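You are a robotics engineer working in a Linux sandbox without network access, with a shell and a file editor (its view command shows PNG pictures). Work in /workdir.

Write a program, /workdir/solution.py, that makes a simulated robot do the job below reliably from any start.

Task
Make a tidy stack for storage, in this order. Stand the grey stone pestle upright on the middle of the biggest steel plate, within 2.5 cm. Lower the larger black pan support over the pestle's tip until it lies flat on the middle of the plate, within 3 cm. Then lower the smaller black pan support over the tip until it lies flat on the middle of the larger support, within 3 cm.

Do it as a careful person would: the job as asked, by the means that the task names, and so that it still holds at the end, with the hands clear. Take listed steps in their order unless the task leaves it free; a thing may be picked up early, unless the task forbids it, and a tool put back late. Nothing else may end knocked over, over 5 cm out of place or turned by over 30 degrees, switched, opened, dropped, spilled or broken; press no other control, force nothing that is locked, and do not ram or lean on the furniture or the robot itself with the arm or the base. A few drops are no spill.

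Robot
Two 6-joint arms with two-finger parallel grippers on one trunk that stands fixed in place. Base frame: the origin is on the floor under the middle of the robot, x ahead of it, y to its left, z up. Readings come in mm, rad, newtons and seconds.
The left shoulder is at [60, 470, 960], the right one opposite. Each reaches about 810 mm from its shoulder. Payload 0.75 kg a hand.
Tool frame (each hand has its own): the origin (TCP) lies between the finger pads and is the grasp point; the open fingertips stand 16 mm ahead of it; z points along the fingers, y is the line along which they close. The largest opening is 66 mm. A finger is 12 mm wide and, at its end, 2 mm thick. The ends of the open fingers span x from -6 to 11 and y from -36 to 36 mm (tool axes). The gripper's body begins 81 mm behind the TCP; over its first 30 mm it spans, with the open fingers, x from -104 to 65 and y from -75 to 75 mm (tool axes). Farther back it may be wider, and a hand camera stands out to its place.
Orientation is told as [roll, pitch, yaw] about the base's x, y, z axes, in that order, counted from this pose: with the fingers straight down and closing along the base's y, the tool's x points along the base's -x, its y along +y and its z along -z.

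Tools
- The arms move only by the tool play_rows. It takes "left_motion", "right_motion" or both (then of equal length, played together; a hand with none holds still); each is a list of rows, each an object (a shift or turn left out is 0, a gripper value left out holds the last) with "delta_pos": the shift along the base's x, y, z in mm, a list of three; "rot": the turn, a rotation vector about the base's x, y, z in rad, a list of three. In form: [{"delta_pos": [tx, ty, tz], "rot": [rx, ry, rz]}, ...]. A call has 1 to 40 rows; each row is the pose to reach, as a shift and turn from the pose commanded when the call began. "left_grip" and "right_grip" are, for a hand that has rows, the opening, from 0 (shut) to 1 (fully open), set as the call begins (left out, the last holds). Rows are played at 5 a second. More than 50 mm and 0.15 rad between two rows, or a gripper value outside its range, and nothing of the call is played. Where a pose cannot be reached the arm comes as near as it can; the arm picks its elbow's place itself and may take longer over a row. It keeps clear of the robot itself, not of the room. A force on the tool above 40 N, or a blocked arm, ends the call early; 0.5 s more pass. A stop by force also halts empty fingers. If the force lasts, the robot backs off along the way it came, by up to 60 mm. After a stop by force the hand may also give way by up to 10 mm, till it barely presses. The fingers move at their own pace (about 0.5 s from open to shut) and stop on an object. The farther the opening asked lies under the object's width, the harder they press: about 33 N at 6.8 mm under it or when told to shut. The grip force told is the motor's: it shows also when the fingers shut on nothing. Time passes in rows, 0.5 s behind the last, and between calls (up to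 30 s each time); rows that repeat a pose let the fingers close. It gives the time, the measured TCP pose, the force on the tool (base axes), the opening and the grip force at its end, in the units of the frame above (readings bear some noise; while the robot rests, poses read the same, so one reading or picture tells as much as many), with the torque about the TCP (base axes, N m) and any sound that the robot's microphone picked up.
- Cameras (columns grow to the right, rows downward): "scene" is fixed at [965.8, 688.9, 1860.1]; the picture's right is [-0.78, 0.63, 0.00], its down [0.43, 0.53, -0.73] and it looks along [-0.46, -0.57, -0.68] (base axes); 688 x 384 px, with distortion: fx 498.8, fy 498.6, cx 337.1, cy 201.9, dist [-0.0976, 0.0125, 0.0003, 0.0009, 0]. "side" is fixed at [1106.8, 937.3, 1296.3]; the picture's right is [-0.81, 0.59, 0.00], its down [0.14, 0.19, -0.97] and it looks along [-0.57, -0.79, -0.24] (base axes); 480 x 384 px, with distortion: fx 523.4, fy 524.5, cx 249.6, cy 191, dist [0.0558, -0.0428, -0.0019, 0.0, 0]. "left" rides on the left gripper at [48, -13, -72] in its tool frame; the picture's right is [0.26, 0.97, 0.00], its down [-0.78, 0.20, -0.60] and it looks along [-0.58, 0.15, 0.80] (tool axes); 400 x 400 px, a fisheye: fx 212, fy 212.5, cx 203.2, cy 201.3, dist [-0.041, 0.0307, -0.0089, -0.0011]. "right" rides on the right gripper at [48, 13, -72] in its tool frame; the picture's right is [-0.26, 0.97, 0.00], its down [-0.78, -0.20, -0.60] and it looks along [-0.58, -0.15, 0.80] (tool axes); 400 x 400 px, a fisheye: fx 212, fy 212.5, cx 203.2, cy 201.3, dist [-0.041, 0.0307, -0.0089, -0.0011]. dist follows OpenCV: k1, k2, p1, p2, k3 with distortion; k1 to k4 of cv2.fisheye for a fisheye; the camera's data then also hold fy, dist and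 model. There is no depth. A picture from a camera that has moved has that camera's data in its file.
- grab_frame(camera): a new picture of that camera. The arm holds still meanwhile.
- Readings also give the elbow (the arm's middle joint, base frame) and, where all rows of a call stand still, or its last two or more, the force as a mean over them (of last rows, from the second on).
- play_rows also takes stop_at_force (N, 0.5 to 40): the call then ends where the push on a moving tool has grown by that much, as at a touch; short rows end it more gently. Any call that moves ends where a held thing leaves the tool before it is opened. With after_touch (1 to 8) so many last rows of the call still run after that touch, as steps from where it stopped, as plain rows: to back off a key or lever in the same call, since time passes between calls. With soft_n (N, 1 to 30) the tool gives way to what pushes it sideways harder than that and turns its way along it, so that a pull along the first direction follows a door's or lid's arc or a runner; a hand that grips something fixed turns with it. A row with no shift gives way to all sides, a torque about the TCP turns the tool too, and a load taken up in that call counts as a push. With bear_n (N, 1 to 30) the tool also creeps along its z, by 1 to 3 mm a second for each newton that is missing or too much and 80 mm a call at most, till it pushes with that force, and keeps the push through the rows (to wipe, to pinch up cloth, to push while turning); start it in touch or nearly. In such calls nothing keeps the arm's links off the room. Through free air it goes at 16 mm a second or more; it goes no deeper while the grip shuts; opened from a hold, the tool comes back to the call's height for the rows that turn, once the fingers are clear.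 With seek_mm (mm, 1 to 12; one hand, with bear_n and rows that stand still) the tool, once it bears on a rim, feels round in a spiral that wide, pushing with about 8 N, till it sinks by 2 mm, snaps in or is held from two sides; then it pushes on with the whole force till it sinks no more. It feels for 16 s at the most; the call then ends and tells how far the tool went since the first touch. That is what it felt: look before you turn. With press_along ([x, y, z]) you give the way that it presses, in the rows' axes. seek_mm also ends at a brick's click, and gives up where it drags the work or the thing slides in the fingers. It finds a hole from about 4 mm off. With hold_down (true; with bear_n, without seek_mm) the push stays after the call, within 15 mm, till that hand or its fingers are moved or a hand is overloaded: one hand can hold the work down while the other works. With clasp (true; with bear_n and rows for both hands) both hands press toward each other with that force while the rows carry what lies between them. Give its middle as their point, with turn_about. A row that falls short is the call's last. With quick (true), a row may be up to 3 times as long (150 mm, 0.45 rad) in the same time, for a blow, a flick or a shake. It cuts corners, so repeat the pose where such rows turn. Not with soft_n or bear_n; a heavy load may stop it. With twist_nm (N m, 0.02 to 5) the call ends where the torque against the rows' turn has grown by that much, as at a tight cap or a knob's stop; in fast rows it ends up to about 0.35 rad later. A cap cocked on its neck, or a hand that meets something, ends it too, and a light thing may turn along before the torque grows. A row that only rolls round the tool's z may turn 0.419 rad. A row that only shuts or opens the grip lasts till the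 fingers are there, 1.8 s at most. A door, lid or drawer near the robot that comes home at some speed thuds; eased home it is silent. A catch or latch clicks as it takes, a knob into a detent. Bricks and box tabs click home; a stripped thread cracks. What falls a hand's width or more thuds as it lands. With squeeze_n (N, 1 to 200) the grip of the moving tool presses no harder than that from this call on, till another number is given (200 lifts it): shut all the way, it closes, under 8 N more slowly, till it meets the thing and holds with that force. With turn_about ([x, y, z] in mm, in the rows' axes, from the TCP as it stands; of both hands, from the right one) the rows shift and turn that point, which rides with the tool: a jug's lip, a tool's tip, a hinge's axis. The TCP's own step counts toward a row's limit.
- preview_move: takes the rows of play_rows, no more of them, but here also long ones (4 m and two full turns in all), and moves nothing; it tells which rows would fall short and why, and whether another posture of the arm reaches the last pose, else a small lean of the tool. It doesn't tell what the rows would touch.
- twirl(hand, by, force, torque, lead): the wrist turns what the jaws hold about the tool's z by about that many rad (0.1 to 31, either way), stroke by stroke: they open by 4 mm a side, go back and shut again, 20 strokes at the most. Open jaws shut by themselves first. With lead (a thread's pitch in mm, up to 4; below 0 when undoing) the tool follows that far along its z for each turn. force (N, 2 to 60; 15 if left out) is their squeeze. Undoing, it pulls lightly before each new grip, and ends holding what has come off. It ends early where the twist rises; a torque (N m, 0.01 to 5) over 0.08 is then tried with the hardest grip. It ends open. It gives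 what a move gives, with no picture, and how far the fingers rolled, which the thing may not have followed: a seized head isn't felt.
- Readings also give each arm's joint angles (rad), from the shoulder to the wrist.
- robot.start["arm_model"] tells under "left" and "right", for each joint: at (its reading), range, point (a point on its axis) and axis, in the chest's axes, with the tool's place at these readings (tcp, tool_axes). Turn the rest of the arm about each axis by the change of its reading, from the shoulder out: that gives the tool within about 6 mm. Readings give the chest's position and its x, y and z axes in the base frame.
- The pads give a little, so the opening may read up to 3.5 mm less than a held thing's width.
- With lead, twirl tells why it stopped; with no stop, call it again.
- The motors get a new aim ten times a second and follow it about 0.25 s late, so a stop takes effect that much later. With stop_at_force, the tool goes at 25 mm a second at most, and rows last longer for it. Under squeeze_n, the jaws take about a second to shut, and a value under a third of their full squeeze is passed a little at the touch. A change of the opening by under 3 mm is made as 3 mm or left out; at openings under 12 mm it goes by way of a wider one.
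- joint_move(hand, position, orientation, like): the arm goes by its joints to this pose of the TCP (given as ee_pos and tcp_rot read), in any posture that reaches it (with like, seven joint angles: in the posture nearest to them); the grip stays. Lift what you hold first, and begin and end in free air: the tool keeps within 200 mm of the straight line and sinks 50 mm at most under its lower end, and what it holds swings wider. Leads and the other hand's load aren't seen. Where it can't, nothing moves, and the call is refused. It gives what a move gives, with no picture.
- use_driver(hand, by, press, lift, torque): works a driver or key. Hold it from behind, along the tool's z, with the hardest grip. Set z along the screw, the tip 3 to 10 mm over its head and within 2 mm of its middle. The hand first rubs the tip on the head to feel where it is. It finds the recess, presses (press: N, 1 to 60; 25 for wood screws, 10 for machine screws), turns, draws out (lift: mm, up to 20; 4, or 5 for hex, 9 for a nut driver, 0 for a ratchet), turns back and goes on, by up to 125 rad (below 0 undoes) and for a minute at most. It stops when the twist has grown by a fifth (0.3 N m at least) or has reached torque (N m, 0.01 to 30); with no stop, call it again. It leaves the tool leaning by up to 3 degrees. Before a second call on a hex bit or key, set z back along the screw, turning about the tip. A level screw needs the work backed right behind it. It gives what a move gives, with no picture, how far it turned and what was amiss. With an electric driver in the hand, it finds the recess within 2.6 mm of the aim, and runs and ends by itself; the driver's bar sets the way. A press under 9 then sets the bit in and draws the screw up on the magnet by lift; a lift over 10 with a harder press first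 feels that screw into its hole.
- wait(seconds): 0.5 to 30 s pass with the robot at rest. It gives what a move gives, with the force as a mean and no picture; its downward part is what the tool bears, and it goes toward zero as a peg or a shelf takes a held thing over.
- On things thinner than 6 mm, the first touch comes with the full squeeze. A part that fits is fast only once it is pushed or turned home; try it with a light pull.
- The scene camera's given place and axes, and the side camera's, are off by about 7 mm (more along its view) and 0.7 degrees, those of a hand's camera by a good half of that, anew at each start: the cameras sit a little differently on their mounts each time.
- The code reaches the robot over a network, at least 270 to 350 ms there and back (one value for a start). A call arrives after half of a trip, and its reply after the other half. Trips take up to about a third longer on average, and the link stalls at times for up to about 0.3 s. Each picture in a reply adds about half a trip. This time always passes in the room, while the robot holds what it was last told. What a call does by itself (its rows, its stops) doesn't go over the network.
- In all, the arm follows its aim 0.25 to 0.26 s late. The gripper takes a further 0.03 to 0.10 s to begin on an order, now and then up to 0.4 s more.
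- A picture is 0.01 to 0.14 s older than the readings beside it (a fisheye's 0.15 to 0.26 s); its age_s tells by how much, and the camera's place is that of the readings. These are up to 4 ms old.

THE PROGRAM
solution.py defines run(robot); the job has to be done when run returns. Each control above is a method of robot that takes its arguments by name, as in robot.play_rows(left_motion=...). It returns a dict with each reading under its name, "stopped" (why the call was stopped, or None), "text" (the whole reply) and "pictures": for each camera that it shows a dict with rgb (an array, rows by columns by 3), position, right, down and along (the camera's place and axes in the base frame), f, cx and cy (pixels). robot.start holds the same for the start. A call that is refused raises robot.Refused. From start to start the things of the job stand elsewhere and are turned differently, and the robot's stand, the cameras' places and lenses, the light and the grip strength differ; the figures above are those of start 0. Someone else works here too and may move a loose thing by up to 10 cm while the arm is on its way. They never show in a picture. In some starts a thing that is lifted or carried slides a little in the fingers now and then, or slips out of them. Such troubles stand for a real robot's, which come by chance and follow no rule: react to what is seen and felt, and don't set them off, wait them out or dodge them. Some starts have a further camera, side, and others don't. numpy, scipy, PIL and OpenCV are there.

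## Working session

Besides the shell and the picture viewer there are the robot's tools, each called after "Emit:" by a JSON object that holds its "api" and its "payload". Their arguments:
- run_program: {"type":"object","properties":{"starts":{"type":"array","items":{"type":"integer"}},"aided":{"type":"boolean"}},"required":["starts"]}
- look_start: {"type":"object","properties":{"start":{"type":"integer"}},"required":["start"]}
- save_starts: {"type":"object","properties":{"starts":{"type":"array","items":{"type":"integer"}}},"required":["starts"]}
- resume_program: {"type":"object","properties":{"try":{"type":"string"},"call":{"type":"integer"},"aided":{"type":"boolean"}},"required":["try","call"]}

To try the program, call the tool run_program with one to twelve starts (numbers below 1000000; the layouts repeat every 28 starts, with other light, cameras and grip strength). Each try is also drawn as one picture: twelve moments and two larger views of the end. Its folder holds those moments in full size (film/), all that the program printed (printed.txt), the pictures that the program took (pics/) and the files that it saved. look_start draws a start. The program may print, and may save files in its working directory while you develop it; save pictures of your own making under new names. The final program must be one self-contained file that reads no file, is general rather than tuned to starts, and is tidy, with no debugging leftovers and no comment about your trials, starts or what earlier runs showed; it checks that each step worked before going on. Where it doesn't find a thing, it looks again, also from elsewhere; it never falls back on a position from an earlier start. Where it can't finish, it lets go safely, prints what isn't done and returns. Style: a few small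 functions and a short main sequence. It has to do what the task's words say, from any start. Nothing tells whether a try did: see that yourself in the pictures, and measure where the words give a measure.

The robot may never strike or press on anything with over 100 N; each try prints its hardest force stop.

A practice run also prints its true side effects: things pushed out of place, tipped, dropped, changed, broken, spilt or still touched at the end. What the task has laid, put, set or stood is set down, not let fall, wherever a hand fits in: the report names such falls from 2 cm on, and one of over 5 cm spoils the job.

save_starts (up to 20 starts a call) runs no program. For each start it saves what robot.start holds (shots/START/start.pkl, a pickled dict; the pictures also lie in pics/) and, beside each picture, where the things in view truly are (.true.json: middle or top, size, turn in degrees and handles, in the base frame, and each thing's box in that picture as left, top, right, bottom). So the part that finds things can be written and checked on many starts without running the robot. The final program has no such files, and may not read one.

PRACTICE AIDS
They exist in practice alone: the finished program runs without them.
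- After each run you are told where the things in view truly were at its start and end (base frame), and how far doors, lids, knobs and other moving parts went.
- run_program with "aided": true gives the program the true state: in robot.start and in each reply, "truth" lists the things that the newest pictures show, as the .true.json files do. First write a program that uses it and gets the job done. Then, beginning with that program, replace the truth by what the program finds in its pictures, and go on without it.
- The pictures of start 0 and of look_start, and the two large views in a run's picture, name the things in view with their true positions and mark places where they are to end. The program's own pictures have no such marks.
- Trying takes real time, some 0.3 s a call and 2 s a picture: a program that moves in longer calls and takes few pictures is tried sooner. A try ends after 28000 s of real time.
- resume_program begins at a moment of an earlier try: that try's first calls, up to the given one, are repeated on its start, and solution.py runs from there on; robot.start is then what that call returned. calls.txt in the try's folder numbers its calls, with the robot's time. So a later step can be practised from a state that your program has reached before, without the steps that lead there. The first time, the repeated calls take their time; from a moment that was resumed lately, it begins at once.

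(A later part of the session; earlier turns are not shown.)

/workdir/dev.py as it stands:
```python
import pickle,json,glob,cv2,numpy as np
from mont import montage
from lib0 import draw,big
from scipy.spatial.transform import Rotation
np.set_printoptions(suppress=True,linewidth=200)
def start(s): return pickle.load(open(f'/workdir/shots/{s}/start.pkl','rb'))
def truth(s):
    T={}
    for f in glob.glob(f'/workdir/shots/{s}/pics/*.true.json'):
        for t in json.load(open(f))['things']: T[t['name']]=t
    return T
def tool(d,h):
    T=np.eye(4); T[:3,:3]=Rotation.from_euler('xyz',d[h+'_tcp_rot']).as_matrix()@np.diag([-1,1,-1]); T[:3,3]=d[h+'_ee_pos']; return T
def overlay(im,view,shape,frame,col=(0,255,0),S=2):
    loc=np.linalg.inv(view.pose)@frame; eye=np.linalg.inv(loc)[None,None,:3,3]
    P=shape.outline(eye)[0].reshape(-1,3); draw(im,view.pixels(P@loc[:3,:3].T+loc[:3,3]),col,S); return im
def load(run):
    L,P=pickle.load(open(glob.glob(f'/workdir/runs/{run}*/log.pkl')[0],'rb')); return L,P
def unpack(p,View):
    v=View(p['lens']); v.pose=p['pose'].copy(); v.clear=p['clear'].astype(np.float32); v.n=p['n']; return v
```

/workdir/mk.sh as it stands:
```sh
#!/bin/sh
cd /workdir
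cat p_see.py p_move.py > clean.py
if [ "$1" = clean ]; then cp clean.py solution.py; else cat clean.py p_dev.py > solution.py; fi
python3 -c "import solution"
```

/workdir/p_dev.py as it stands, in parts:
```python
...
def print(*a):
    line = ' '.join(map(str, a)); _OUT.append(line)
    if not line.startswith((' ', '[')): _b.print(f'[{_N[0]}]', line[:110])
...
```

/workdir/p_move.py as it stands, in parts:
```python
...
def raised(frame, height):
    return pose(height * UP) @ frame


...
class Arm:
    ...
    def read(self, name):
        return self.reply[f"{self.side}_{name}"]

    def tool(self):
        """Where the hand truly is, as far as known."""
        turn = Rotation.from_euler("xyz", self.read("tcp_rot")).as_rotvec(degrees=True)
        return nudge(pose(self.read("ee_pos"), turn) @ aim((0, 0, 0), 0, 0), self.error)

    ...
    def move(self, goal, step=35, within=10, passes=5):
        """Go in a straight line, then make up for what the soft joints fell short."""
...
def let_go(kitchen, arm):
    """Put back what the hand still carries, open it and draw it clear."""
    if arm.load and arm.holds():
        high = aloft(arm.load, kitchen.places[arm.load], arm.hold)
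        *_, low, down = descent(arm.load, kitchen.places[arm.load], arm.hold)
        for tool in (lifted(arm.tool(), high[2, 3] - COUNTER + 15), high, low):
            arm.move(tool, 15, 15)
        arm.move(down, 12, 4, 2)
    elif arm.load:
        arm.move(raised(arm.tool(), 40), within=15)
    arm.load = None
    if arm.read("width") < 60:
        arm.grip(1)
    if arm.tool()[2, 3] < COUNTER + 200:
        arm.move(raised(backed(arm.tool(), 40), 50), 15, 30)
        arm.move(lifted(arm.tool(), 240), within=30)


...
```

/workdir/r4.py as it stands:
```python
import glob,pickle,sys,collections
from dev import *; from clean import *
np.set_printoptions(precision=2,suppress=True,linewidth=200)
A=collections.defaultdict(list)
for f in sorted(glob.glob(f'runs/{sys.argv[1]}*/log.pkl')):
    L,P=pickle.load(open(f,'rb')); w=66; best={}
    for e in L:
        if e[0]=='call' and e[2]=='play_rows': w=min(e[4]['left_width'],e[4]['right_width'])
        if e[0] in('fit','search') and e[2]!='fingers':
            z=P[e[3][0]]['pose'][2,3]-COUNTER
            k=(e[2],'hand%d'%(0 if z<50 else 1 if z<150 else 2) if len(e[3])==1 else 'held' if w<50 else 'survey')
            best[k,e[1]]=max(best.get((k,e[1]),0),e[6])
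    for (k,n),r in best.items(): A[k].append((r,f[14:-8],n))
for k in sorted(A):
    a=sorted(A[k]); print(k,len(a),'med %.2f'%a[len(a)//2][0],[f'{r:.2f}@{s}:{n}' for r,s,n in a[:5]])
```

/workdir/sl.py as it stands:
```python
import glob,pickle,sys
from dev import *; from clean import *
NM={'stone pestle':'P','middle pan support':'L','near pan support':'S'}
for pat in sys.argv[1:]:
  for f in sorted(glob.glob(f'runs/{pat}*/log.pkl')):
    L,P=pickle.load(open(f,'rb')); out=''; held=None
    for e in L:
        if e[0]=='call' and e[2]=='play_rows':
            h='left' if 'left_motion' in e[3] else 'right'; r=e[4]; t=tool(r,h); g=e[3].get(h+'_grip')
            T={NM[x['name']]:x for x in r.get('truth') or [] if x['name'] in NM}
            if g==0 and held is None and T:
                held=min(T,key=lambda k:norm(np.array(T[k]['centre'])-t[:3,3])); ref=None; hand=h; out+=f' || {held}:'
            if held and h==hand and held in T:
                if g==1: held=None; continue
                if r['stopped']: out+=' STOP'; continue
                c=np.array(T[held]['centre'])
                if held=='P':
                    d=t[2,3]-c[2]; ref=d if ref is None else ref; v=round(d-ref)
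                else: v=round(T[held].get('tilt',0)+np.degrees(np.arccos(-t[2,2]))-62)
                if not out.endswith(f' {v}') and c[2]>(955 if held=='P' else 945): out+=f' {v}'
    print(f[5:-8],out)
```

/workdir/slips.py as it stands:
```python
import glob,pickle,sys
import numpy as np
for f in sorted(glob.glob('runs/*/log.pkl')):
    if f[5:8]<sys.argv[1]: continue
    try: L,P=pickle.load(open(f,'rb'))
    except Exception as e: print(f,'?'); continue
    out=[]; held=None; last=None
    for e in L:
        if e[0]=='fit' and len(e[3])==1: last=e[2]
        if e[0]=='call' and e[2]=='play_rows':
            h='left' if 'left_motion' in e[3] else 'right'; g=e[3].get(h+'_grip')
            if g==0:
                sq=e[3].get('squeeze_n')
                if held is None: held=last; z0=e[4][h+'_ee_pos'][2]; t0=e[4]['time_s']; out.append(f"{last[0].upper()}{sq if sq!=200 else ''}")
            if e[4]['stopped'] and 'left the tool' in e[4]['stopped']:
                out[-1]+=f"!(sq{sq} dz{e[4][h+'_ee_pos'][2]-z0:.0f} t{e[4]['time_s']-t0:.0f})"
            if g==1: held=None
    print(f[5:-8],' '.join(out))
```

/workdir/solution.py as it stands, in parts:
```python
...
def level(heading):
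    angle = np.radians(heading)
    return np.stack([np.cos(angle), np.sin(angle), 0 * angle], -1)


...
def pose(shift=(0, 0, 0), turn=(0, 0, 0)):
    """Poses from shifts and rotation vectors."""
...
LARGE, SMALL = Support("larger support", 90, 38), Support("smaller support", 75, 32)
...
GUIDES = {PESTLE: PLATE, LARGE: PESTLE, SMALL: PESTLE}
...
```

Emit:
{"api": "run_program", "payload": {"starts": [5615,5611,26,129,19,14], "aided": true}}

```text
start 5615: the program ran to its end; ended at 336 s after 161 calls; force stops 0; side effects: none; picture: runs/021_start5615/film.png
truly, at the start (base frame, mm): stone pestle middle [387.0, 133.0, 936.0], turned -41.0 degrees; steel dinner plate middle [570.0, 10.0, 872.0], turned 90.0 degrees; middle pan support middle [424.0, -374.0, 878.0], turned 89.0 degrees; near pan support middle [435.0, 374.0, 878.0], turned 4.0 degrees; fourth top prep drawer middle [440.0, 165.0, 717.0], slid to 0.0 (shut 0.0, open 290.0); mustard seed tumbler middle [600.0, -390.0, 895.0], turned -90.0 degrees; sweet lime half middle [635.0, 205.0, 878.0], turned -90.0 degrees; spice box lid middle [700.0, -230.0, 932.0], turned -90.0 degrees; fifth top prep drawer middle [440.0, -305.0, 717.0], slid to 0.0 (shut 0.0, open 290.0)
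truly, at the end (base frame, mm): stone pestle middle [568.0, 8.0, 940.0], turned -72.0 degrees; steel dinner plate middle [570.0, 10.0, 872.0], turned 90.0 degrees; middle pan support middle [575.0, 2.0, 882.0], turned 156.0 degrees; near pan support middle [570.0, 9.0, 914.0], turned -64.0 degrees; mustard seed tumbler middle [600.0, -390.0, 895.0], turned -90.0 degrees; sweet lime half middle [635.0, 205.0, 878.0], turned -90.0 degrees; sweet lime half middle [645.0, 270.0, 878.0], turned -90.0 degrees; fruit plate middle [660.0, 235.0, 869.0], turned -90.0 degrees; spice box lid middle [700.0, -230.0, 932.0], turned -90.0 degrees
truly, parts that move: fourth top prep drawer slides from 0 (shut) to 290 (open) mm: 0 at the start, 0 to 0 on the way, 0 at the end; fifth top prep drawer slides from 0 (shut) to 290 (open) mm: 0 at the start, 0 to 0 on the way, 0 at the end; coconut scraper crank turns from 0 (shut) to 360 (open) degrees: 0 at the start, 0 to 0 on the way, 0 at the end
[161] The stack is complete.

start 5611: the program ran to its end; ended at 331 s after 153 calls; force stops 0; side effects: none; picture: runs/021_start5611/film.png
truly, at the start (base frame, mm): stone pestle middle [371.0, 52.0, 936.0], turned -102.0 degrees; steel dinner plate middle [570.0, 10.0, 872.0], turned 90.0 degrees; middle pan support middle [403.0, -309.0, 878.0], turned 159.0 degrees; near pan support middle [441.0, 327.0, 878.0], turned -30.0 degrees; mustard seed tumbler middle [600.0, -390.0, 895.0], turned -90.0 degrees; fifth top prep drawer middle [440.0, -305.0, 717.0], slid to 0.0 (shut 0.0, open 290.0); spice box lid middle [700.0, -230.0, 932.0], turned -90.0 degrees; fourth top prep drawer middle [440.0, 165.0, 717.0], slid to 0.0 (shut 0.0, open 290.0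); round spice box middle [700.0, -230.0, 888.0], turned -90.0 degrees; sweet lime half middle [635.0, 205.0, 878.0], turned -90.0 degrees
truly, at the end (base frame, mm): stone pestle middle [570.0, 11.0, 940.0], turned -124.0 degrees; steel dinner plate middle [570.0, 10.0, 872.0], turned 90.0 degrees; middle pan support middle [570.0, 13.0, 882.0], turned -110.0 degrees; near pan support middle [578.0, 20.0, 914.0], turned -60.0 degrees; mustard seed tumbler middle [600.0, -390.0, 895.0], turned -90.0 degrees; sweet lime half middle [635.0, 205.0, 878.0], turned -90.0 degrees; sweet lime half middle [645.0, 270.0, 878.0], turned -90.0 degrees; fifth top prep drawer middle [440.0, -305.0, 717.0], slid to 0.0 (shut 0.0, open 290.0); fruit plate middle [660.0, 235.0, 869.0], turned -90.0 degrees; spice box lid middle [700.0, -230.0, 932.0], turned -90.0 degrees
truly, parts that move: fifth top prep drawer slides from 0 (shut) to 290 (open) mm: 0 at the start, 0 to 0 on the way, 0 at the end; fourth top prep drawer slides from 0 (shut) to 290 (open) mm: 0 at the start, 0 to 0 on the way, 0 at the end; coconut scraper crank turns from 0 (shut) to 360 (open) degrees: 0 at the start, 0 to 0 on the way, 0 at the end; third top prep drawer slides from 0 (shut) to 290 (open) mm: 0 at the start, 0 to 0 on the way, 0 at the end; fourth middle prep drawer slides from 0 (shut) to 290 (open) mm: 0 at the start, 0 to 0 on the way, 0 at the end
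[153] The stack is complete.

start 26: the program ran to its end; ended at 401 s after 184 calls; force stops 0; side effects: none; picture: runs/021_start26/film.png
truly, at the start (base frame, mm): stone pestle middle [361.0, -37.0, 936.0], turned -60.0 degrees; steel dinner plate middle [570.0, -40.0, 872.0], turned 90.0 degrees; middle pan support middle [396.0, -364.0, 878.0], turned 116.0 degrees; near pan support middle [405.0, 265.0, 878.0], turned 1.0 degrees; mustard seed tumbler middle [600.0, -440.0, 895.0], turned -90.0 degrees; fifth top prep drawer middle [440.0, -355.0, 717.0], slid to 0.0 (shut 0.0, open 290.0); spice box lid middle [700.0, -280.0, 932.0], turned -90.0 degrees; fourth top prep drawer middle [440.0, 115.0, 717.0], slid to 0.0 (shut 0.0, open 290.0); round spice box middle [700.0, -280.0, 888.0], turned -90.0 degrees; sweet lime half middle [635.0, 155.0, 878.0], turned -90.0 degrees; sweet lime half middle [645.0, 220.0, 878.0], turned -90.0 degrees
truly, at the end (base frame, mm): stone pestle middle [570.0, -41.0, 940.0], turned -42.0 degrees; steel dinner plate middle [570.0, -40.0, 872.0], turned 90.0 degrees; middle pan support middle [571.0, -42.0, 882.0], turned 155.0 degrees; near pan support middle [572.0, -37.0, 914.0], turned -75.0 degrees; mustard seed tumbler middle [600.0, -440.0, 895.0], turned -90.0 degrees; sweet lime half middle [645.0, 220.0, 878.0], turned -90.0 degrees; sweet lime half middle [635.0, 155.0, 878.0], turned -90.0 degrees; stone mortar middle [650.0, 440.0, 903.0], turned -90.0 degrees; fruit plate middle [660.0, 185.0, 869.0], turned -90.0 degrees; spice box lid middle [700.0, -280.0, 932.0], turned -90.0 degrees
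truly, parts that move: fifth top prep drawer slides from 0 (shut) to 290 (open) mm: 0 at the start, 0 to 0 on the way, 0 at the end; fourth top prep drawer slides from 0 (shut) to 290 (open) mm: 0 at the start, 0 to 0 on the way, 0 at the end; coconut scraper crank turns from 0 (shut) to 360 (open) degrees: 0 at the start, 0 to 0 on the way, 0 at the end; fifth middle prep drawer slides from 0 (shut) to 290 (open) mm: 0 at the start, 0 to 0 on the way, 0 at the end; fourth middle prep drawer slides from 0 (shut) to 290 (open) mm: 0 at the start, 0 to 0 on the way, 0 at the end; third top prep drawer slides from 0 (shut) to 290 (open) mm: 0 at the start, 0 to 0 on the way, 0 at the end
[57] Setback: stopped in row 9 (right hand): the held thing left the tool; the commanded pose is now the measured o
[121] Setback: stopped in row 7 (left hand): the held thing left the tool; the commanded pose is now the measured on
[184] The stack is complete.

start 129: the program ran to its end; ended at 438 s after 194 calls; force stops 0; side effects: none; picture: runs/021_start129/film.png
truly, at the start (base frame, mm): stone pestle middle [390.0, 178.0, 936.0], turned 14.0 degrees; steel dinner plate middle [570.0, 60.0, 872.0], turned 90.0 degrees; middle pan support middle [447.0, -246.0, 878.0], turned -13.0 degrees; near pan support middle [430.0, 404.0, 878.0], turned -90.0 degrees; fourth top prep drawer middle [440.0, 215.0, 717.0], slid to 0.0 (shut 0.0, open 290.0); fifth top prep drawer middle [440.0, -255.0, 717.0], slid to 0.0 (shut 0.0, open 290.0); sweet lime half middle [635.0, 255.0, 878.0], turned -90.0 degrees
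truly, at the end (base frame, mm): stone pestle middle [571.0, 62.0, 940.0], turned 1.0 degrees; steel dinner plate middle [570.0, 60.0, 872.0], turned 90.0 degrees; middle pan support middle [570.0, 63.0, 882.0], turned 80.0 degrees; near pan support middle [574.0, 63.0, 914.0], turned -144.0 degrees; mustard seed tumbler middle [600.0, -340.0, 895.0], turned -90.0 degrees; sweet lime half middle [635.0, 255.0, 878.0], turned -90.0 degrees; sweet lime half middle [645.0, 320.0, 878.0], turned -90.0 degrees; spice box lid middle [700.0, -180.0, 932.0], turned -90.0 degrees; fruit plate middle [660.0, 285.0, 869.0], turned -90.0 degrees
truly, parts that move: fourth top prep drawer slides from 0 (shut) to 290 (open) mm: 0 at the start, 0 to 0 on the way, 0 at the end; fifth top prep drawer slides from 0 (shut) to 290 (open) mm: 0 at the start, 0 to 0 on the way, 0 at the end; coconut scraper crank turns from 0 (shut) to 360 (open) degrees: 0 at the start, 0 to 0 on the way, 0 at the end; fifth middle prep drawer slides from 0 (shut) to 290 (open) mm: 0 at the start, 0 to 0 on the way, 0 at the end; third top prep drawer slides from 0 (shut) to 290 (open) mm: 0 at the start, 0 to 0 on the way, 0 at the end; fourth middle prep drawer slides from 0 (shut) to 290 (open) mm: 0 at the start, 0 to 0 on the way, 0 at the end
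[55] Setback: stopped in row 10 (right hand): the held thing left the tool; the commanded pose is now the measured 
[121] Setback: stopped in row 11 (left hand): the held thing left the tool; the commanded pose is now the measured o
[136] Setback: stopped in row 7 (left hand): the held thing left the tool; the commanded pose is now the measured on
[194] The stack is complete.

start 19: the program ran to its end; ended at 344 s after 159 calls; force stops 0; side effects: none; picture: runs/021_start19/film.png
truly, at the start (base frame, mm): stone pestle middle [326.0, 209.0, 936.0], turned -144.0 degrees; steel dinner plate middle [570.0, -40.0, 872.0], turned 90.0 degrees; middle pan support middle [402.0, -344.0, 878.0], turned -64.0 degrees; near pan support middle [450.0, 250.0, 878.0], turned 90.0 degrees; fourth top prep drawer middle [440.0, 115.0, 717.0], slid to 0.0 (shut 0.0, open 290.0); fifth top prep drawer middle [440.0, -355.0, 717.0], slid to 0.0 (shut 0.0, open 290.0); sweet lime half middle [635.0, 155.0, 878.0], turned -90.0 degrees; spice box lid middle [700.0, -280.0, 932.0], turned -90.0 degrees; mustard seed tumbler middle [600.0, -440.0, 895.0], turned -90.0 degrees
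truly, at the end (base frame, mm): stone pestle middle [568.0, -41.0, 940.0], turned 176.0 degrees; steel dinner plate middle [570.0, -40.0, 872.0], turned 90.0 degrees; middle pan support middle [571.0, -42.0, 882.0], turned -23.0 degrees; near pan support middle [563.0, -42.0, 914.0], turned 15.0 degrees; mustard seed tumbler middle [600.0, -440.0, 895.0], turned -90.0 degrees; sweet lime half middle [645.0, 220.0, 878.0], turned -90.0 degrees; sweet lime half middle [635.0, 155.0, 878.0], turned -90.0 degrees; stone mortar middle [650.0, 440.0, 903.0], turned -90.0 degrees; spice box lid middle [700.0, -280.0, 932.0], turned -90.0 degrees; fruit plate middle [660.0, 185.0, 869.0], turned -90.0 degrees
truly, parts that move: fourth top prep drawer slides from 0 (shut) to 290 (open) mm: 0 at the start, 0 to 0 on the way, 0 at the end; fifth top prep drawer slides from 0 (shut) to 290 (open) mm: 0 at the start, 0 to 0 on the way, 0 at the end; coconut scraper crank turns from 0 (shut) to 360 (open) degrees: 0 at the start, 0 to 0 on the way, 0 at the end; fifth middle prep drawer slides from 0 (shut) to 290 (open) mm: 0 at the start, 0 to 0 on the way, 0 at the end; fourth middle prep drawer slides from 0 (shut) to 290 (open) mm: 0 at the start, 0 to 0 on the way, 0 at the end
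[49] Setback: stopped in row 7 (right hand): the held thing left the tool; the commanded pose is now the measured o
[159] The stack is complete.

start 14: the program ran to its end; ended at 359 s after 159 calls; force stops 0; side effects: none; picture: runs/021_start14/film.png
truly, at the start (base frame, mm): stone pestle middle [345.0, 104.0, 936.0], turned -30.0 degrees; steel dinner plate middle [570.0, 10.0, 872.0], turned 90.0 degrees; middle pan support middle [407.0, -393.0, 878.0], turned 6.0 degrees; near pan support middle [392.0, 369.0, 878.0], turned -81.0 degrees; mustard seed tumbler middle [600.0, -390.0, 895.0], turned -90.0 degrees; spice box lid middle [700.0, -230.0, 932.0], turned -90.0 degrees; fifth top prep drawer middle [440.0, -305.0, 717.0], slid to 0.0 (shut 0.0, open 290.0); round spice box middle [700.0, -230.0, 888.0], turned -90.0 degrees; fourth top prep drawer middle [440.0, 165.0, 717.0], slid to 0.0 (shut 0.0, open 290.0); sweet lime half middle [635.0, 205.0, 878.0], turned -90.0 degrees
truly, at the end (base frame, mm): stone pestle middle [570.0, 9.0, 940.0], turned -52.0 degrees; steel dinner plate middle [570.0, 10.0, 872.0], turned 90.0 degrees; middle pan support middle [570.0, 10.0, 882.0], turned 71.0 degrees; near pan support middle [566.0, 9.0, 914.0], turned -153.0 degrees; mustard seed tumbler middle [600.0, -390.0, 895.0], turned -90.0 degrees; sweet lime half middle [635.0, 205.0, 878.0], turned -90.0 degrees; sweet lime half middle [645.0, 270.0, 878.0], turned -90.0 degrees; spice box lid middle [700.0, -230.0, 932.0], turned -90.0 degrees; fruit plate middle [660.0, 235.0, 869.0], turned -90.0 degrees
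truly, parts that move: fifth top prep drawer slides from 0 (shut) to 290 (open) mm: 0 at the start, 0 to 0 on the way, 0 at the end; fourth top prep drawer slides from 0 (shut) to 290 (open) mm: 0 at the start, 0 to 0 on the way, 0 at the end; coconut scraper crank turns from 0 (shut) to 360 (open) degrees: 0 at the start, 0 to 0 on the way, 0 at the end; third top prep drawer slides from 0 (shut) to 290 (open) mm: 0 at the start, 0 to 0 on the way, 0 at the end
[103] Setback: stopped in row 12 (left hand): the held thing left the tool; the commanded pose is now the measured o
[159] The stack is complete.
```

```bash
cd /workdir && python3 slips.py 021; python3 sl.py 021 | cut -c1-200; python3 r4.py 021; cat > disp.py <<'E'
import glob,pickle,sys,numpy as np
NM={'pestle':'stone pestle','larger support':'middle pan support','smaller support':'near pan support'}
for f in sorted(glob.glob(f'runs/{sys.argv[1]}*/log.pkl')):
    L,P=pickle.load(open(f,'rb')); T={}; at={}; last=None; held=None
    for e in L:
        if e[0]=='fit' and len(e[3])==1: last=e[2]
        if e[0]=='call':
            for t in e[4].get('truth') or []: T[t['name']]=t
            if e[2]=='play_rows':
                g=e[3].get('left_grip',e[3].get('right_grip'))
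                if g==0 and held is None:
                    held=last; c=np.array(T[NM[held]]['centre'])
                    if held in at: print(f[5:-8],held,at[held],'->',c,T[NM[held]]['tilt'])
                    at[held]=c
                if g==1: held=None
E
python3 disp.py 021; echo; python3 disp.py 018
```

```text
021_start129 P L18!(sq18 dz88 t3) L18 S18!(sq18 dz102 t3) S18!(sq18 dz57 t2) S18
021_start14 P L18 S18!(sq18 dz104 t4) S18
021_start19 P L18!(sq18 dz68 t3) L18 S18
021_start26 P L18!(sq18 dz95 t3) L18 S18!(sq18 dz56 t3) S18
021_start5611 P L18 S18
021_start5615 P L18 S18
021_start129  || P: 0 1 2 || L: STOP || L: 25 26 25 28 29 28 30 29 30 31 || S: STOP || S: STOP || S: 25 30 29 31 32
021_start14  || P: 1 7 6 9 10 || L: 23 26 27 26 27 26 33 || S: STOP || S: 26 28 26 27 28 27 26
021_start19  || P: -3 -7 -14 || L: STOP || L: 24 26 27 26 27 26 31 || S: 29 27 28 30 29 30 31
021_start26  || P: 0 1 9 11 10 || L: STOP || L: 22 23 24 27 28 27 31 || S: STOP || S: 24 23 26 29 30 29 30 31 30 31
021_start5611  || P: -2 4 || L: 27 31 30 31 30 31 || S: 24 23 24 25
021_start5615  || P: 0 -4 -3 -4 || L: 21 19 20 21 22 21 22 23 || S: 30 29 30 29 28 29 30
('larger support', 'hand0') 10 med 0.40 ['0.35@5615:55', '0.37@5611:54', '0.38@5615:58', '0.38@19:47', '0.39@14:51']
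('larger support', 'hand1') 9 med 0.49 ['0.43@19:45', '0.47@26:53', '0.47@19:61', '0.48@26:68', '0.49@5611:52']
('larger support', 'hand2') 9 med 0.56 ['0.52@5611:50', '0.54@19:59', '0.54@26:66', '0.55@19:43', '0.56@129:49']
('larger support', 'held') 42 med 0.38 ['0.23@129:103', '0.25@5611:61', '0.29@5611:89', '0.30@129:84', '0.30@5611:71']
('larger support', 'survey') 31 med 0.45 ['0.32@5611:153', '0.36@129:194', '0.37@5611:98', '0.37@5611:7', '0.38@5611:48']
('pestle', 'hand1') 17 med 0.46 ['0.33@129:18', '0.39@129:14', '0.41@26:20', '0.41@5611:14', '0.41@19:14']
('pestle', 'hand2') 6 med 0.41 ['0.36@19:9', '0.38@129:9', '0.39@5611:9', '0.41@5615:9', '0.46@26:9']
('pestle', 'held') 108 med 0.41 ['0.32@5611:81', '0.33@26:169', '0.35@129:24', '0.35@5611:76', '0.35@5611:61']
('pestle', 'survey') 31 med 0.45 ['0.37@26:7', '0.37@5615:7', '0.39@14:7', '0.41@5611:153', '0.41@5611:98']
('plate', 'held') 24 med 0.43 ['0.40@26:30', '0.40@14:37', '0.40@14:32', '0.41@26:35', '0.41@26:26']
('plate', 'survey') 31 med 0.45 ['0.39@19:159', '0.40@14:159', '0.40@129:194', '0.42@26:184', '0.43@5611:98']
('smaller support', 'hand0') 12 med 0.40 ['0.25@5611:108', '0.26@5611:104', '0.35@129:134', '0.37@19:115', '0.38@129:150']
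('smaller support', 'hand1') 10 med 0.44 ['0.37@5611:102', '0.39@129:117', '0.41@129:148', '0.43@26:133', '0.43@26:117']
('smaller support', 'hand2') 10 med 0.57 ['0.46@5611:100', '0.51@129:115', '0.52@129:146', '0.57@26:131', '0.57@19:111']
('smaller support', 'held') 42 med 0.38 ['0.19@5611:144', '0.24@19:149', '0.25@14:150', '0.26@5611:126', '0.26@26:174']
('smaller support', 'survey') 31 med 0.47 ['0.30@5611:153', '0.32@19:159', '0.33@129:194', '0.37@14:159', '0.38@26:184']
021_start129 larger support [ 446. -246.  878.] -> [ 448. -254.  878.] 0
021_start129 smaller support [429. 405. 878.] -> [430. 409. 878.] 0
021_start129 smaller support [430. 409. 878.] -> [427. 405. 878.] 0
021_start14 smaller support [392. 369. 878.] -> [382. 369. 878.] 0
021_start19 larger support [ 402. -345.  878.] -> [ 402. -353.  878.] 0
021_start26 larger support [ 396. -364.  878.] -> [ 390. -368.  878.] 0
021_start26 smaller support [404. 266. 878.] -> [405. 271. 878.] 0

018_start14 smaller support [392. 369. 879.] -> [388. 371. 878.] 0
018_start14 smaller support [388. 371. 878.] -> [381. 373. 878.] 0
018_start15 larger support [ 424. -374.  878.] -> [ 387. -341.  879.] 0
018_start19 larger support [ 401. -345.  878.] -> [ 360. -340.  879.] 0
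018_start19 larger support [ 360. -340.  879.] -> [ 314. -333.  879.] 0
018_start25 smaller support [433. 470. 878.] -> [428. 468. 878.] 0
018_start26 smaller support [404. 266. 878.] -> [397. 266. 878.] 0
018_start26 smaller support [397. 266. 878.] -> [371. 246. 878.] 0
018_start26 smaller support [371. 246. 878.] -> [343. 229. 876.] 3
```

```bash
cd /workdir && cat > p_inject.py <<'E'

# ---- dev only: stale beliefs, as if a thing had been moved after the survey
_plan, _count = plan, {}
def plan(kitchen, thing, variety):
    k = _count[thing] = _count.get(thing, 0) + 1
    rng = np.random.default_rng(int(kitchen.places[LARGE][0, 3]) + 7 * k + len(_count))
    who = thing if k == 1 else GUIDES[thing] if k == 2 else None
    if who:
        a = rng.uniform(0, 360); d = (90 if k == 1 else 70) * level(a)
        kitchen.places[who] = pose(d) @ kitchen.places[who]
        print(f"inject {who.name} {d[:2].round()}")
    return _plan(kitchen, thing, variety)
E
./mk.sh && cat p_inject.py >> solution.py && python3 -c "import solution"
```

```text
(no output)
```

Emit:
{"api": "run_program", "payload": {"starts": [0,3,9,24], "aided": true}}

```text
start 0: the program ran to its end; ended at 584 s after 251 calls; force stops 0; side effects: none; picture: runs/022_start0/film.png
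truly, at the start (base frame, mm): stone pestle middle [392.0, 122.0, 936.0], turned -16.0 degrees; steel dinner plate middle [570.0, 10.0, 872.0], turned 90.0 degrees; middle pan support middle [425.0, -334.0, 878.0], turned -90.0 degrees; near pan support middle [461.0, 263.0, 878.0], turned 3.0 degrees; fourth top prep drawer middle [440.0, 165.0, 717.0], slid to 0.0 (shut 0.0, open 290.0); sweet lime half middle [635.0, 205.0, 878.0], turned -90.0 degrees
truly, at the end (base frame, mm): stone pestle middle [569.0, 9.0, 940.0], turned -40.0 degrees; steel dinner plate middle [570.0, 10.0, 872.0], turned 90.0 degrees; middle pan support middle [569.0, 11.0, 882.0], turned -26.0 degrees; near pan support middle [572.0, 12.0, 914.0], turned -65.0 degrees; mustard seed tumbler middle [600.0, -390.0, 895.0], turned -90.0 degrees; sweet lime half middle [635.0, 205.0, 878.0], turned -90.0 degrees; sweet lime half middle [645.0, 270.0, 878.0], turned -90.0 degrees; fruit plate middle [660.0, 235.0, 869.0], turned -90.0 degrees; spice box lid middle [700.0, -230.0, 932.0], turned -90.0 degrees
truly, parts that move: fourth top prep drawer slides from 0 (shut) to 290 (open) mm: 0 at the start, 0 to 0 on the way, 0 at the end; fifth top prep drawer slides from 0 (shut) to 290 (open) mm: 0 at the start, 0 to 0 on the way, 0 at the end; coconut scraper crank turns from 0 (shut) to 360 (open) degrees: 0 at the start, 0 to 0 on the way, 0 at the end
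[7] inject pestle [  8. -90.]
[9] Setback: the pestle has been moved
[13] inject plate [-63.  30.]
[32] Setback: the plate is not where it was
[86] inject larger support [-3. 90.]
[88] Setback: the larger support has been moved
[94] inject pestle [64. 28.]
[107] Setback: stopped in row 7 (right hand): the held thing left the tool; the commanded pose is now the measured o
[169] inject smaller support [-59.  68.]
[171] Setback: the smaller support has been moved
[176] inject pestle [-14.  69.]
[189] Setback: the pestle is not where it was
[251] The stack is complete.

start 3: the program ran to its end; ended at 573 s after 259 calls; force stops 0; side effects: none; picture: runs/022_start3/film.png
truly, at the start (base frame, mm): stone pestle middle [340.0, 104.0, 936.0], turned -75.0 degrees; steel dinner plate middle [570.0, 60.0, 872.0], turned 90.0 degrees; middle pan support middle [419.0, -309.0, 878.0], turned 40.0 degrees; near pan support middle [434.0, 499.0, 878.0], turned -76.0 degrees; fourth top prep drawer middle [440.0, 215.0, 717.0], slid to 0.0 (shut 0.0, open 290.0); fifth top prep drawer middle [440.0, -255.0, 717.0], slid to 0.0 (shut 0.0, open 290.0); sweet lime half middle [635.0, 255.0, 878.0], turned -90.0 degrees
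truly, at the end (base frame, mm): stone pestle middle [567.0, 61.0, 940.0], turned -91.0 degrees; steel dinner plate middle [570.0, 60.0, 872.0], turned 90.0 degrees; middle pan support middle [571.0, 59.0, 882.0], turned 76.0 degrees; near pan support middle [572.0, 68.0, 914.0], turned -55.0 degrees; mustard seed tumbler middle [600.0, -340.0, 895.0], turned -90.0 degrees; sweet lime half middle [635.0, 255.0, 878.0], turned -90.0 degrees; sweet lime half middle [645.0, 320.0, 878.0], turned -90.0 degrees; fruit plate middle [660.0, 285.0, 869.0], turned -90.0 degrees; spice box lid middle [700.0, -180.0, 932.0], turned -90.0 degrees
truly, parts that move: fourth top prep drawer slides from 0 (shut) to 290 (open) mm: 0 at the start, 0 to 0 on the way, 0 at the end; fifth top prep drawer slides from 0 (shut) to 290 (open) mm: 0 at the start, 0 to 0 on the way, 0 at the end; coconut scraper crank turns from 0 (shut) to 360 (open) degrees: 0 at the start, 0 to 0 on the way, 0 at the end; fifth middle prep drawer slides from 0 (shut) to 290 (open) mm: 0 at the start, 0 to 0 on the way, 0 at the end; third top prep drawer slides from 0 (shut) to 290 (open) mm: 0 at the start, 0 to 0 on the way, 0 at the end
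[7] inject pestle [-85. -29.]
[9] Setback: the pestle has been moved
[13] inject plate [-2. 70.]
[32] Setback: the plate is not where it was
[88] inject larger support [ -1. -90.]
[90] Setback: the larger support has been moved
[96] inject pestle [ 1. 70.]
[114] Setback: the pestle is not where it was
[176] inject smaller support [10. 89.]
[178] Setback: the smaller support has been moved
[184] inject pestle [-42. -56.]
[197] Setback: the pestle is not where it was
[259] The stack is complete.

start 9: the program ran to its end; ended at 633 s after 257 calls; force stops 0; side effects: none; picture: runs/022_start9/film.png
truly, at the start (base frame, mm): stone pestle middle [337.0, 77.0, 936.0], turned -167.0 degrees; steel dinner plate middle [570.0, 10.0, 872.0], turned 90.0 degrees; middle pan support middle [456.0, -386.0, 878.0], turned 4.0 degrees; near pan support middle [402.0, 323.0, 878.0], turned 96.0 degrees; fifth top prep drawer middle [440.0, -305.0, 717.0], slid to 0.0 (shut 0.0, open 290.0); mustard seed tumbler middle [600.0, -390.0, 895.0], turned -90.0 degrees; fourth top prep drawer middle [440.0, 165.0, 717.0], slid to 0.0 (shut 0.0, open 290.0); spice box lid middle [700.0, -230.0, 932.0], turned -90.0 degrees; sweet lime half middle [635.0, 205.0, 878.0], turned -90.0 degrees; round spice box middle [700.0, -230.0, 888.0], turned -90.0 degrees
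truly, at the end (base frame, mm): stone pestle middle [571.0, 10.0, 940.0], turned -179.0 degrees; steel dinner plate middle [570.0, 10.0, 872.0], turned 90.0 degrees; middle pan support middle [573.0, 10.0, 882.0], turned 70.0 degrees; near pan support middle [574.0, 15.0, 914.0], turned 30.0 degrees; mustard seed tumbler middle [600.0, -390.0, 895.0], turned -90.0 degrees; sweet lime half middle [635.0, 205.0, 878.0], turned -90.0 degrees; sweet lime half middle [645.0, 270.0, 878.0], turned -90.0 degrees; fruit plate middle [660.0, 235.0, 869.0], turned -90.0 degrees; fifth top prep drawer middle [440.0, -305.0, 717.0], slid to 0.0 (shut 0.0, open 290.0); stone mortar middle [650.0, 490.0, 903.0], turned -90.0 degrees; spice box lid middle [700.0, -230.0, 932.0], turned -90.0 degrees
truly, parts that move: fifth top prep drawer slides from 0 (shut) to 290 (open) mm: 0 at the start, 0 to 0 on the way, 0 at the end; fourth top prep drawer slides from 0 (shut) to 290 (open) mm: 0 at the start, 0 to 0 on the way, 0 at the end; coconut scraper crank turns from 0 (shut) to 360 (open) degrees: 0 at the start, 0 to 0 on the way, 0 at the end; fourth middle prep drawer slides from 0 (shut) to 290 (open) mm: 0 at the start, 0 to 0 on the way, 0 at the end; third top prep drawer slides from 0 (shut) to 290 (open) mm: 0 at the start, 0 to 0 on the way, 0 at the end
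[7] inject pestle [ 76. -48.]
[9] Setback: the pestle has been moved
[13] inject plate [-68.  17.]
[30] Setback: the plate is not where it was
[83] inject larger support [-85. -29.]
[85] Setback: the larger support has been moved
[89] inject pestle [-56.  42.]
[102] Setback: the pestle is not where it was
[168] inject smaller support [86. 25.]
[170] Setback: the smaller support has been moved
[174] inject pestle [-23.  66.]
[182] Setback: stopped in row 10 (left hand): the held thing left the tool; the commanded pose is now the measured o
[197] Setback: stopped in row 7 (left hand): the held thing left the tool; the commanded pose is now the measured on
[257] The stack is complete.

start 24: the program ran to its end; ended at 607 s after 255 calls; force stops 0; side effects: none; picture: runs/022_start24/film.png
truly, at the start (base frame, mm): stone pestle middle [324.0, 3.0, 936.0], turned 106.0 degrees; steel dinner plate middle [570.0, -40.0, 872.0], turned 90.0 degrees; middle pan support middle [424.0, -424.0, 878.0], turned 143.0 degrees; near pan support middle [365.0, 284.0, 878.0], turned -176.0 degrees; fourth top prep drawer middle [440.0, 115.0, 717.0], slid to 0.0 (shut 0.0, open 290.0); mustard seed tumbler middle [600.0, -440.0, 895.0], turned -90.0 degrees; sweet lime half middle [635.0, 155.0, 878.0], turned -90.0 degrees; spice box lid middle [700.0, -280.0, 932.0], turned -90.0 degrees; fifth top prep drawer middle [440.0, -355.0, 717.0], slid to 0.0 (shut 0.0, open 290.0); sweet lime half middle [645.0, 220.0, 878.0], turned -90.0 degrees; fruit plate middle [660.0, 185.0, 869.0], turned -90.0 degrees
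truly, at the end (base frame, mm): stone pestle middle [572.0, -40.0, 940.0], turned 111.0 degrees; steel dinner plate middle [570.0, -40.0, 872.0], turned 90.0 degrees; middle pan support middle [571.0, -39.0, 882.0], turned -125.0 degrees; near pan support middle [573.0, -39.0, 914.0], turned 106.0 degrees; mustard seed tumbler middle [600.0, -440.0, 895.0], turned -90.0 degrees; sweet lime half middle [645.0, 220.0, 878.0], turned -90.0 degrees; sweet lime half middle [635.0, 155.0, 878.0], turned -90.0 degrees; fifth top prep drawer middle [440.0, -355.0, 717.0], slid to 0.0 (shut 0.0, open 290.0); spice box lid middle [700.0, -280.0, 932.0], turned -90.0 degrees; stone mortar middle [650.0, 440.0, 903.0], turned -90.0 degrees; fruit plate middle [660.0, 185.0, 869.0], turned -90.0 degrees
truly, parts that move: fourth top prep drawer slides from 0 (shut) to 290 (open) mm: 0 at the start, 0 to 0 on the way, 0 at the end; fifth top prep drawer slides from 0 (shut) to 290 (open) mm: 0 at the start, 0 to 0 on the way, 0 at the end; coconut scraper crank turns from 0 (shut) to 360 (open) degrees: 0 at the start, 0 to 0 on the way, 0 at the end; third top prep drawer slides from 0 (shut) to 290 (open) mm: 0 at the start, 0 to 0 on the way, 0 at the end; fourth middle prep drawer slides from 0 (shut) to 290 (open) mm: 0 at the start, 0 to 0 on the way, 0 at the end
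[7] inject pestle [-85. -29.]
[9] Setback: the pestle has been moved
[13] inject plate [-2. 70.]
[32] Setback: the plate is not where it was
[88] inject larger support [ -1. -90.]
[90] Setback: the larger support has been moved
[94] inject pestle [ 1. 70.]
[107] Setback: the pestle is not where it was
[169] inject smaller support [86. 25.]
[171] Setback: the smaller support has been moved
[175] inject pestle [-23.  66.]
[188] Setback: the pestle is not where it was
[255] The stack is complete.
```

```bash
cd /workdir && python3 - <<'E'
s=open('p_move.py').read()
a='''            arm.move(tool, 15, 15)
        arm.move(down, 12, 4, 2)
    elif arm.load:
        arm.move(raised(arm.tool(), 40), within=15)
    arm.load = None
'''
b='''            arm.move(tool, 15, 15)
        arm.load = None
        arm.move(down, 12, 4, 2)
    elif arm.load:
        arm.load = None
        arm.move(raised(arm.tool(), 40), within=15)
'''
if a in s: open('p_move.py','w').write(s.replace(a,b))
E
./mk.sh clean && cp solution.py bak/solution_023.py && wc -l solution.py; awk 'length>120' solution.py; grep -n "open(\|pickle\|truth\|inject" solution.py; diff bak/solution_019.py solution.py; python3 -m pyflakes solution.py 2>&1 | head -3
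```

```text
706 solution.py
392a393,397
> def advanced(tool, distance):
>     """The tool shifted level along its heading."""
>     return pose(distance * level(bearing(tool[:3, 2]))) @ tool
> 
> 
495,496c500,501
<         """Look for the thing where it was, else nearby, else anywhere; tell whether it was found."""
<         found, yaw = [], 5 * isinstance(thing, Support)
---
>         """Look for the thing where it was, else nearby (unless seen edge-on), else anywhere; tell if it was found."""
>         found, spread = [], (4, 4, 3, 2, 2, 5) if isinstance(thing, Support) else (4, 4, 1, 0, 0, 0)
499,500c504,505
<             found.append(fit(views, thing, last, (4, 4, 1, 0, 0, yaw)))
<             if found[0][1] < SURE:
---
>             found.append(fit(views, thing, last, spread))
>             if found[0][1] < SURE and views[0].pose[2, 3] > COUNTER + 60:
573c578
<     tool = lifted(pitched(tool, 50), 250)
---
>     tool = advanced(lifted(pitched(tool, 50), 250), 45)
580c585
<     short = pose(-120 * level(bearing(way[0][:3, 2]))) @ way[0]
---
>     short = advanced(way[0], -120)
602c607
<     """Close in on the thing, looking again at each step, grip it and lift it."""
---
>     """Close in on the thing, looking again at each step, and grip it."""
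618a624,627
> 
> 
> def lift(kitchen, arm, thing):
>     """Lift the thing. A support first tips about its far edge in a light grip, and is held hard once it hangs."""
622c631
<         arm.move(raised(arm.tool(), 115), 18, 30)
---
>         arm.move(advanced(raised(arm.tool(), 115), 35), 18, 30)
664a674
>         arm.load = None
666a677
>         arm.load = None
668d678
<     arm.load = None
686a697
>             lift(kitchen, arm, todo[0])
python3.13: No module named pyflakes
```

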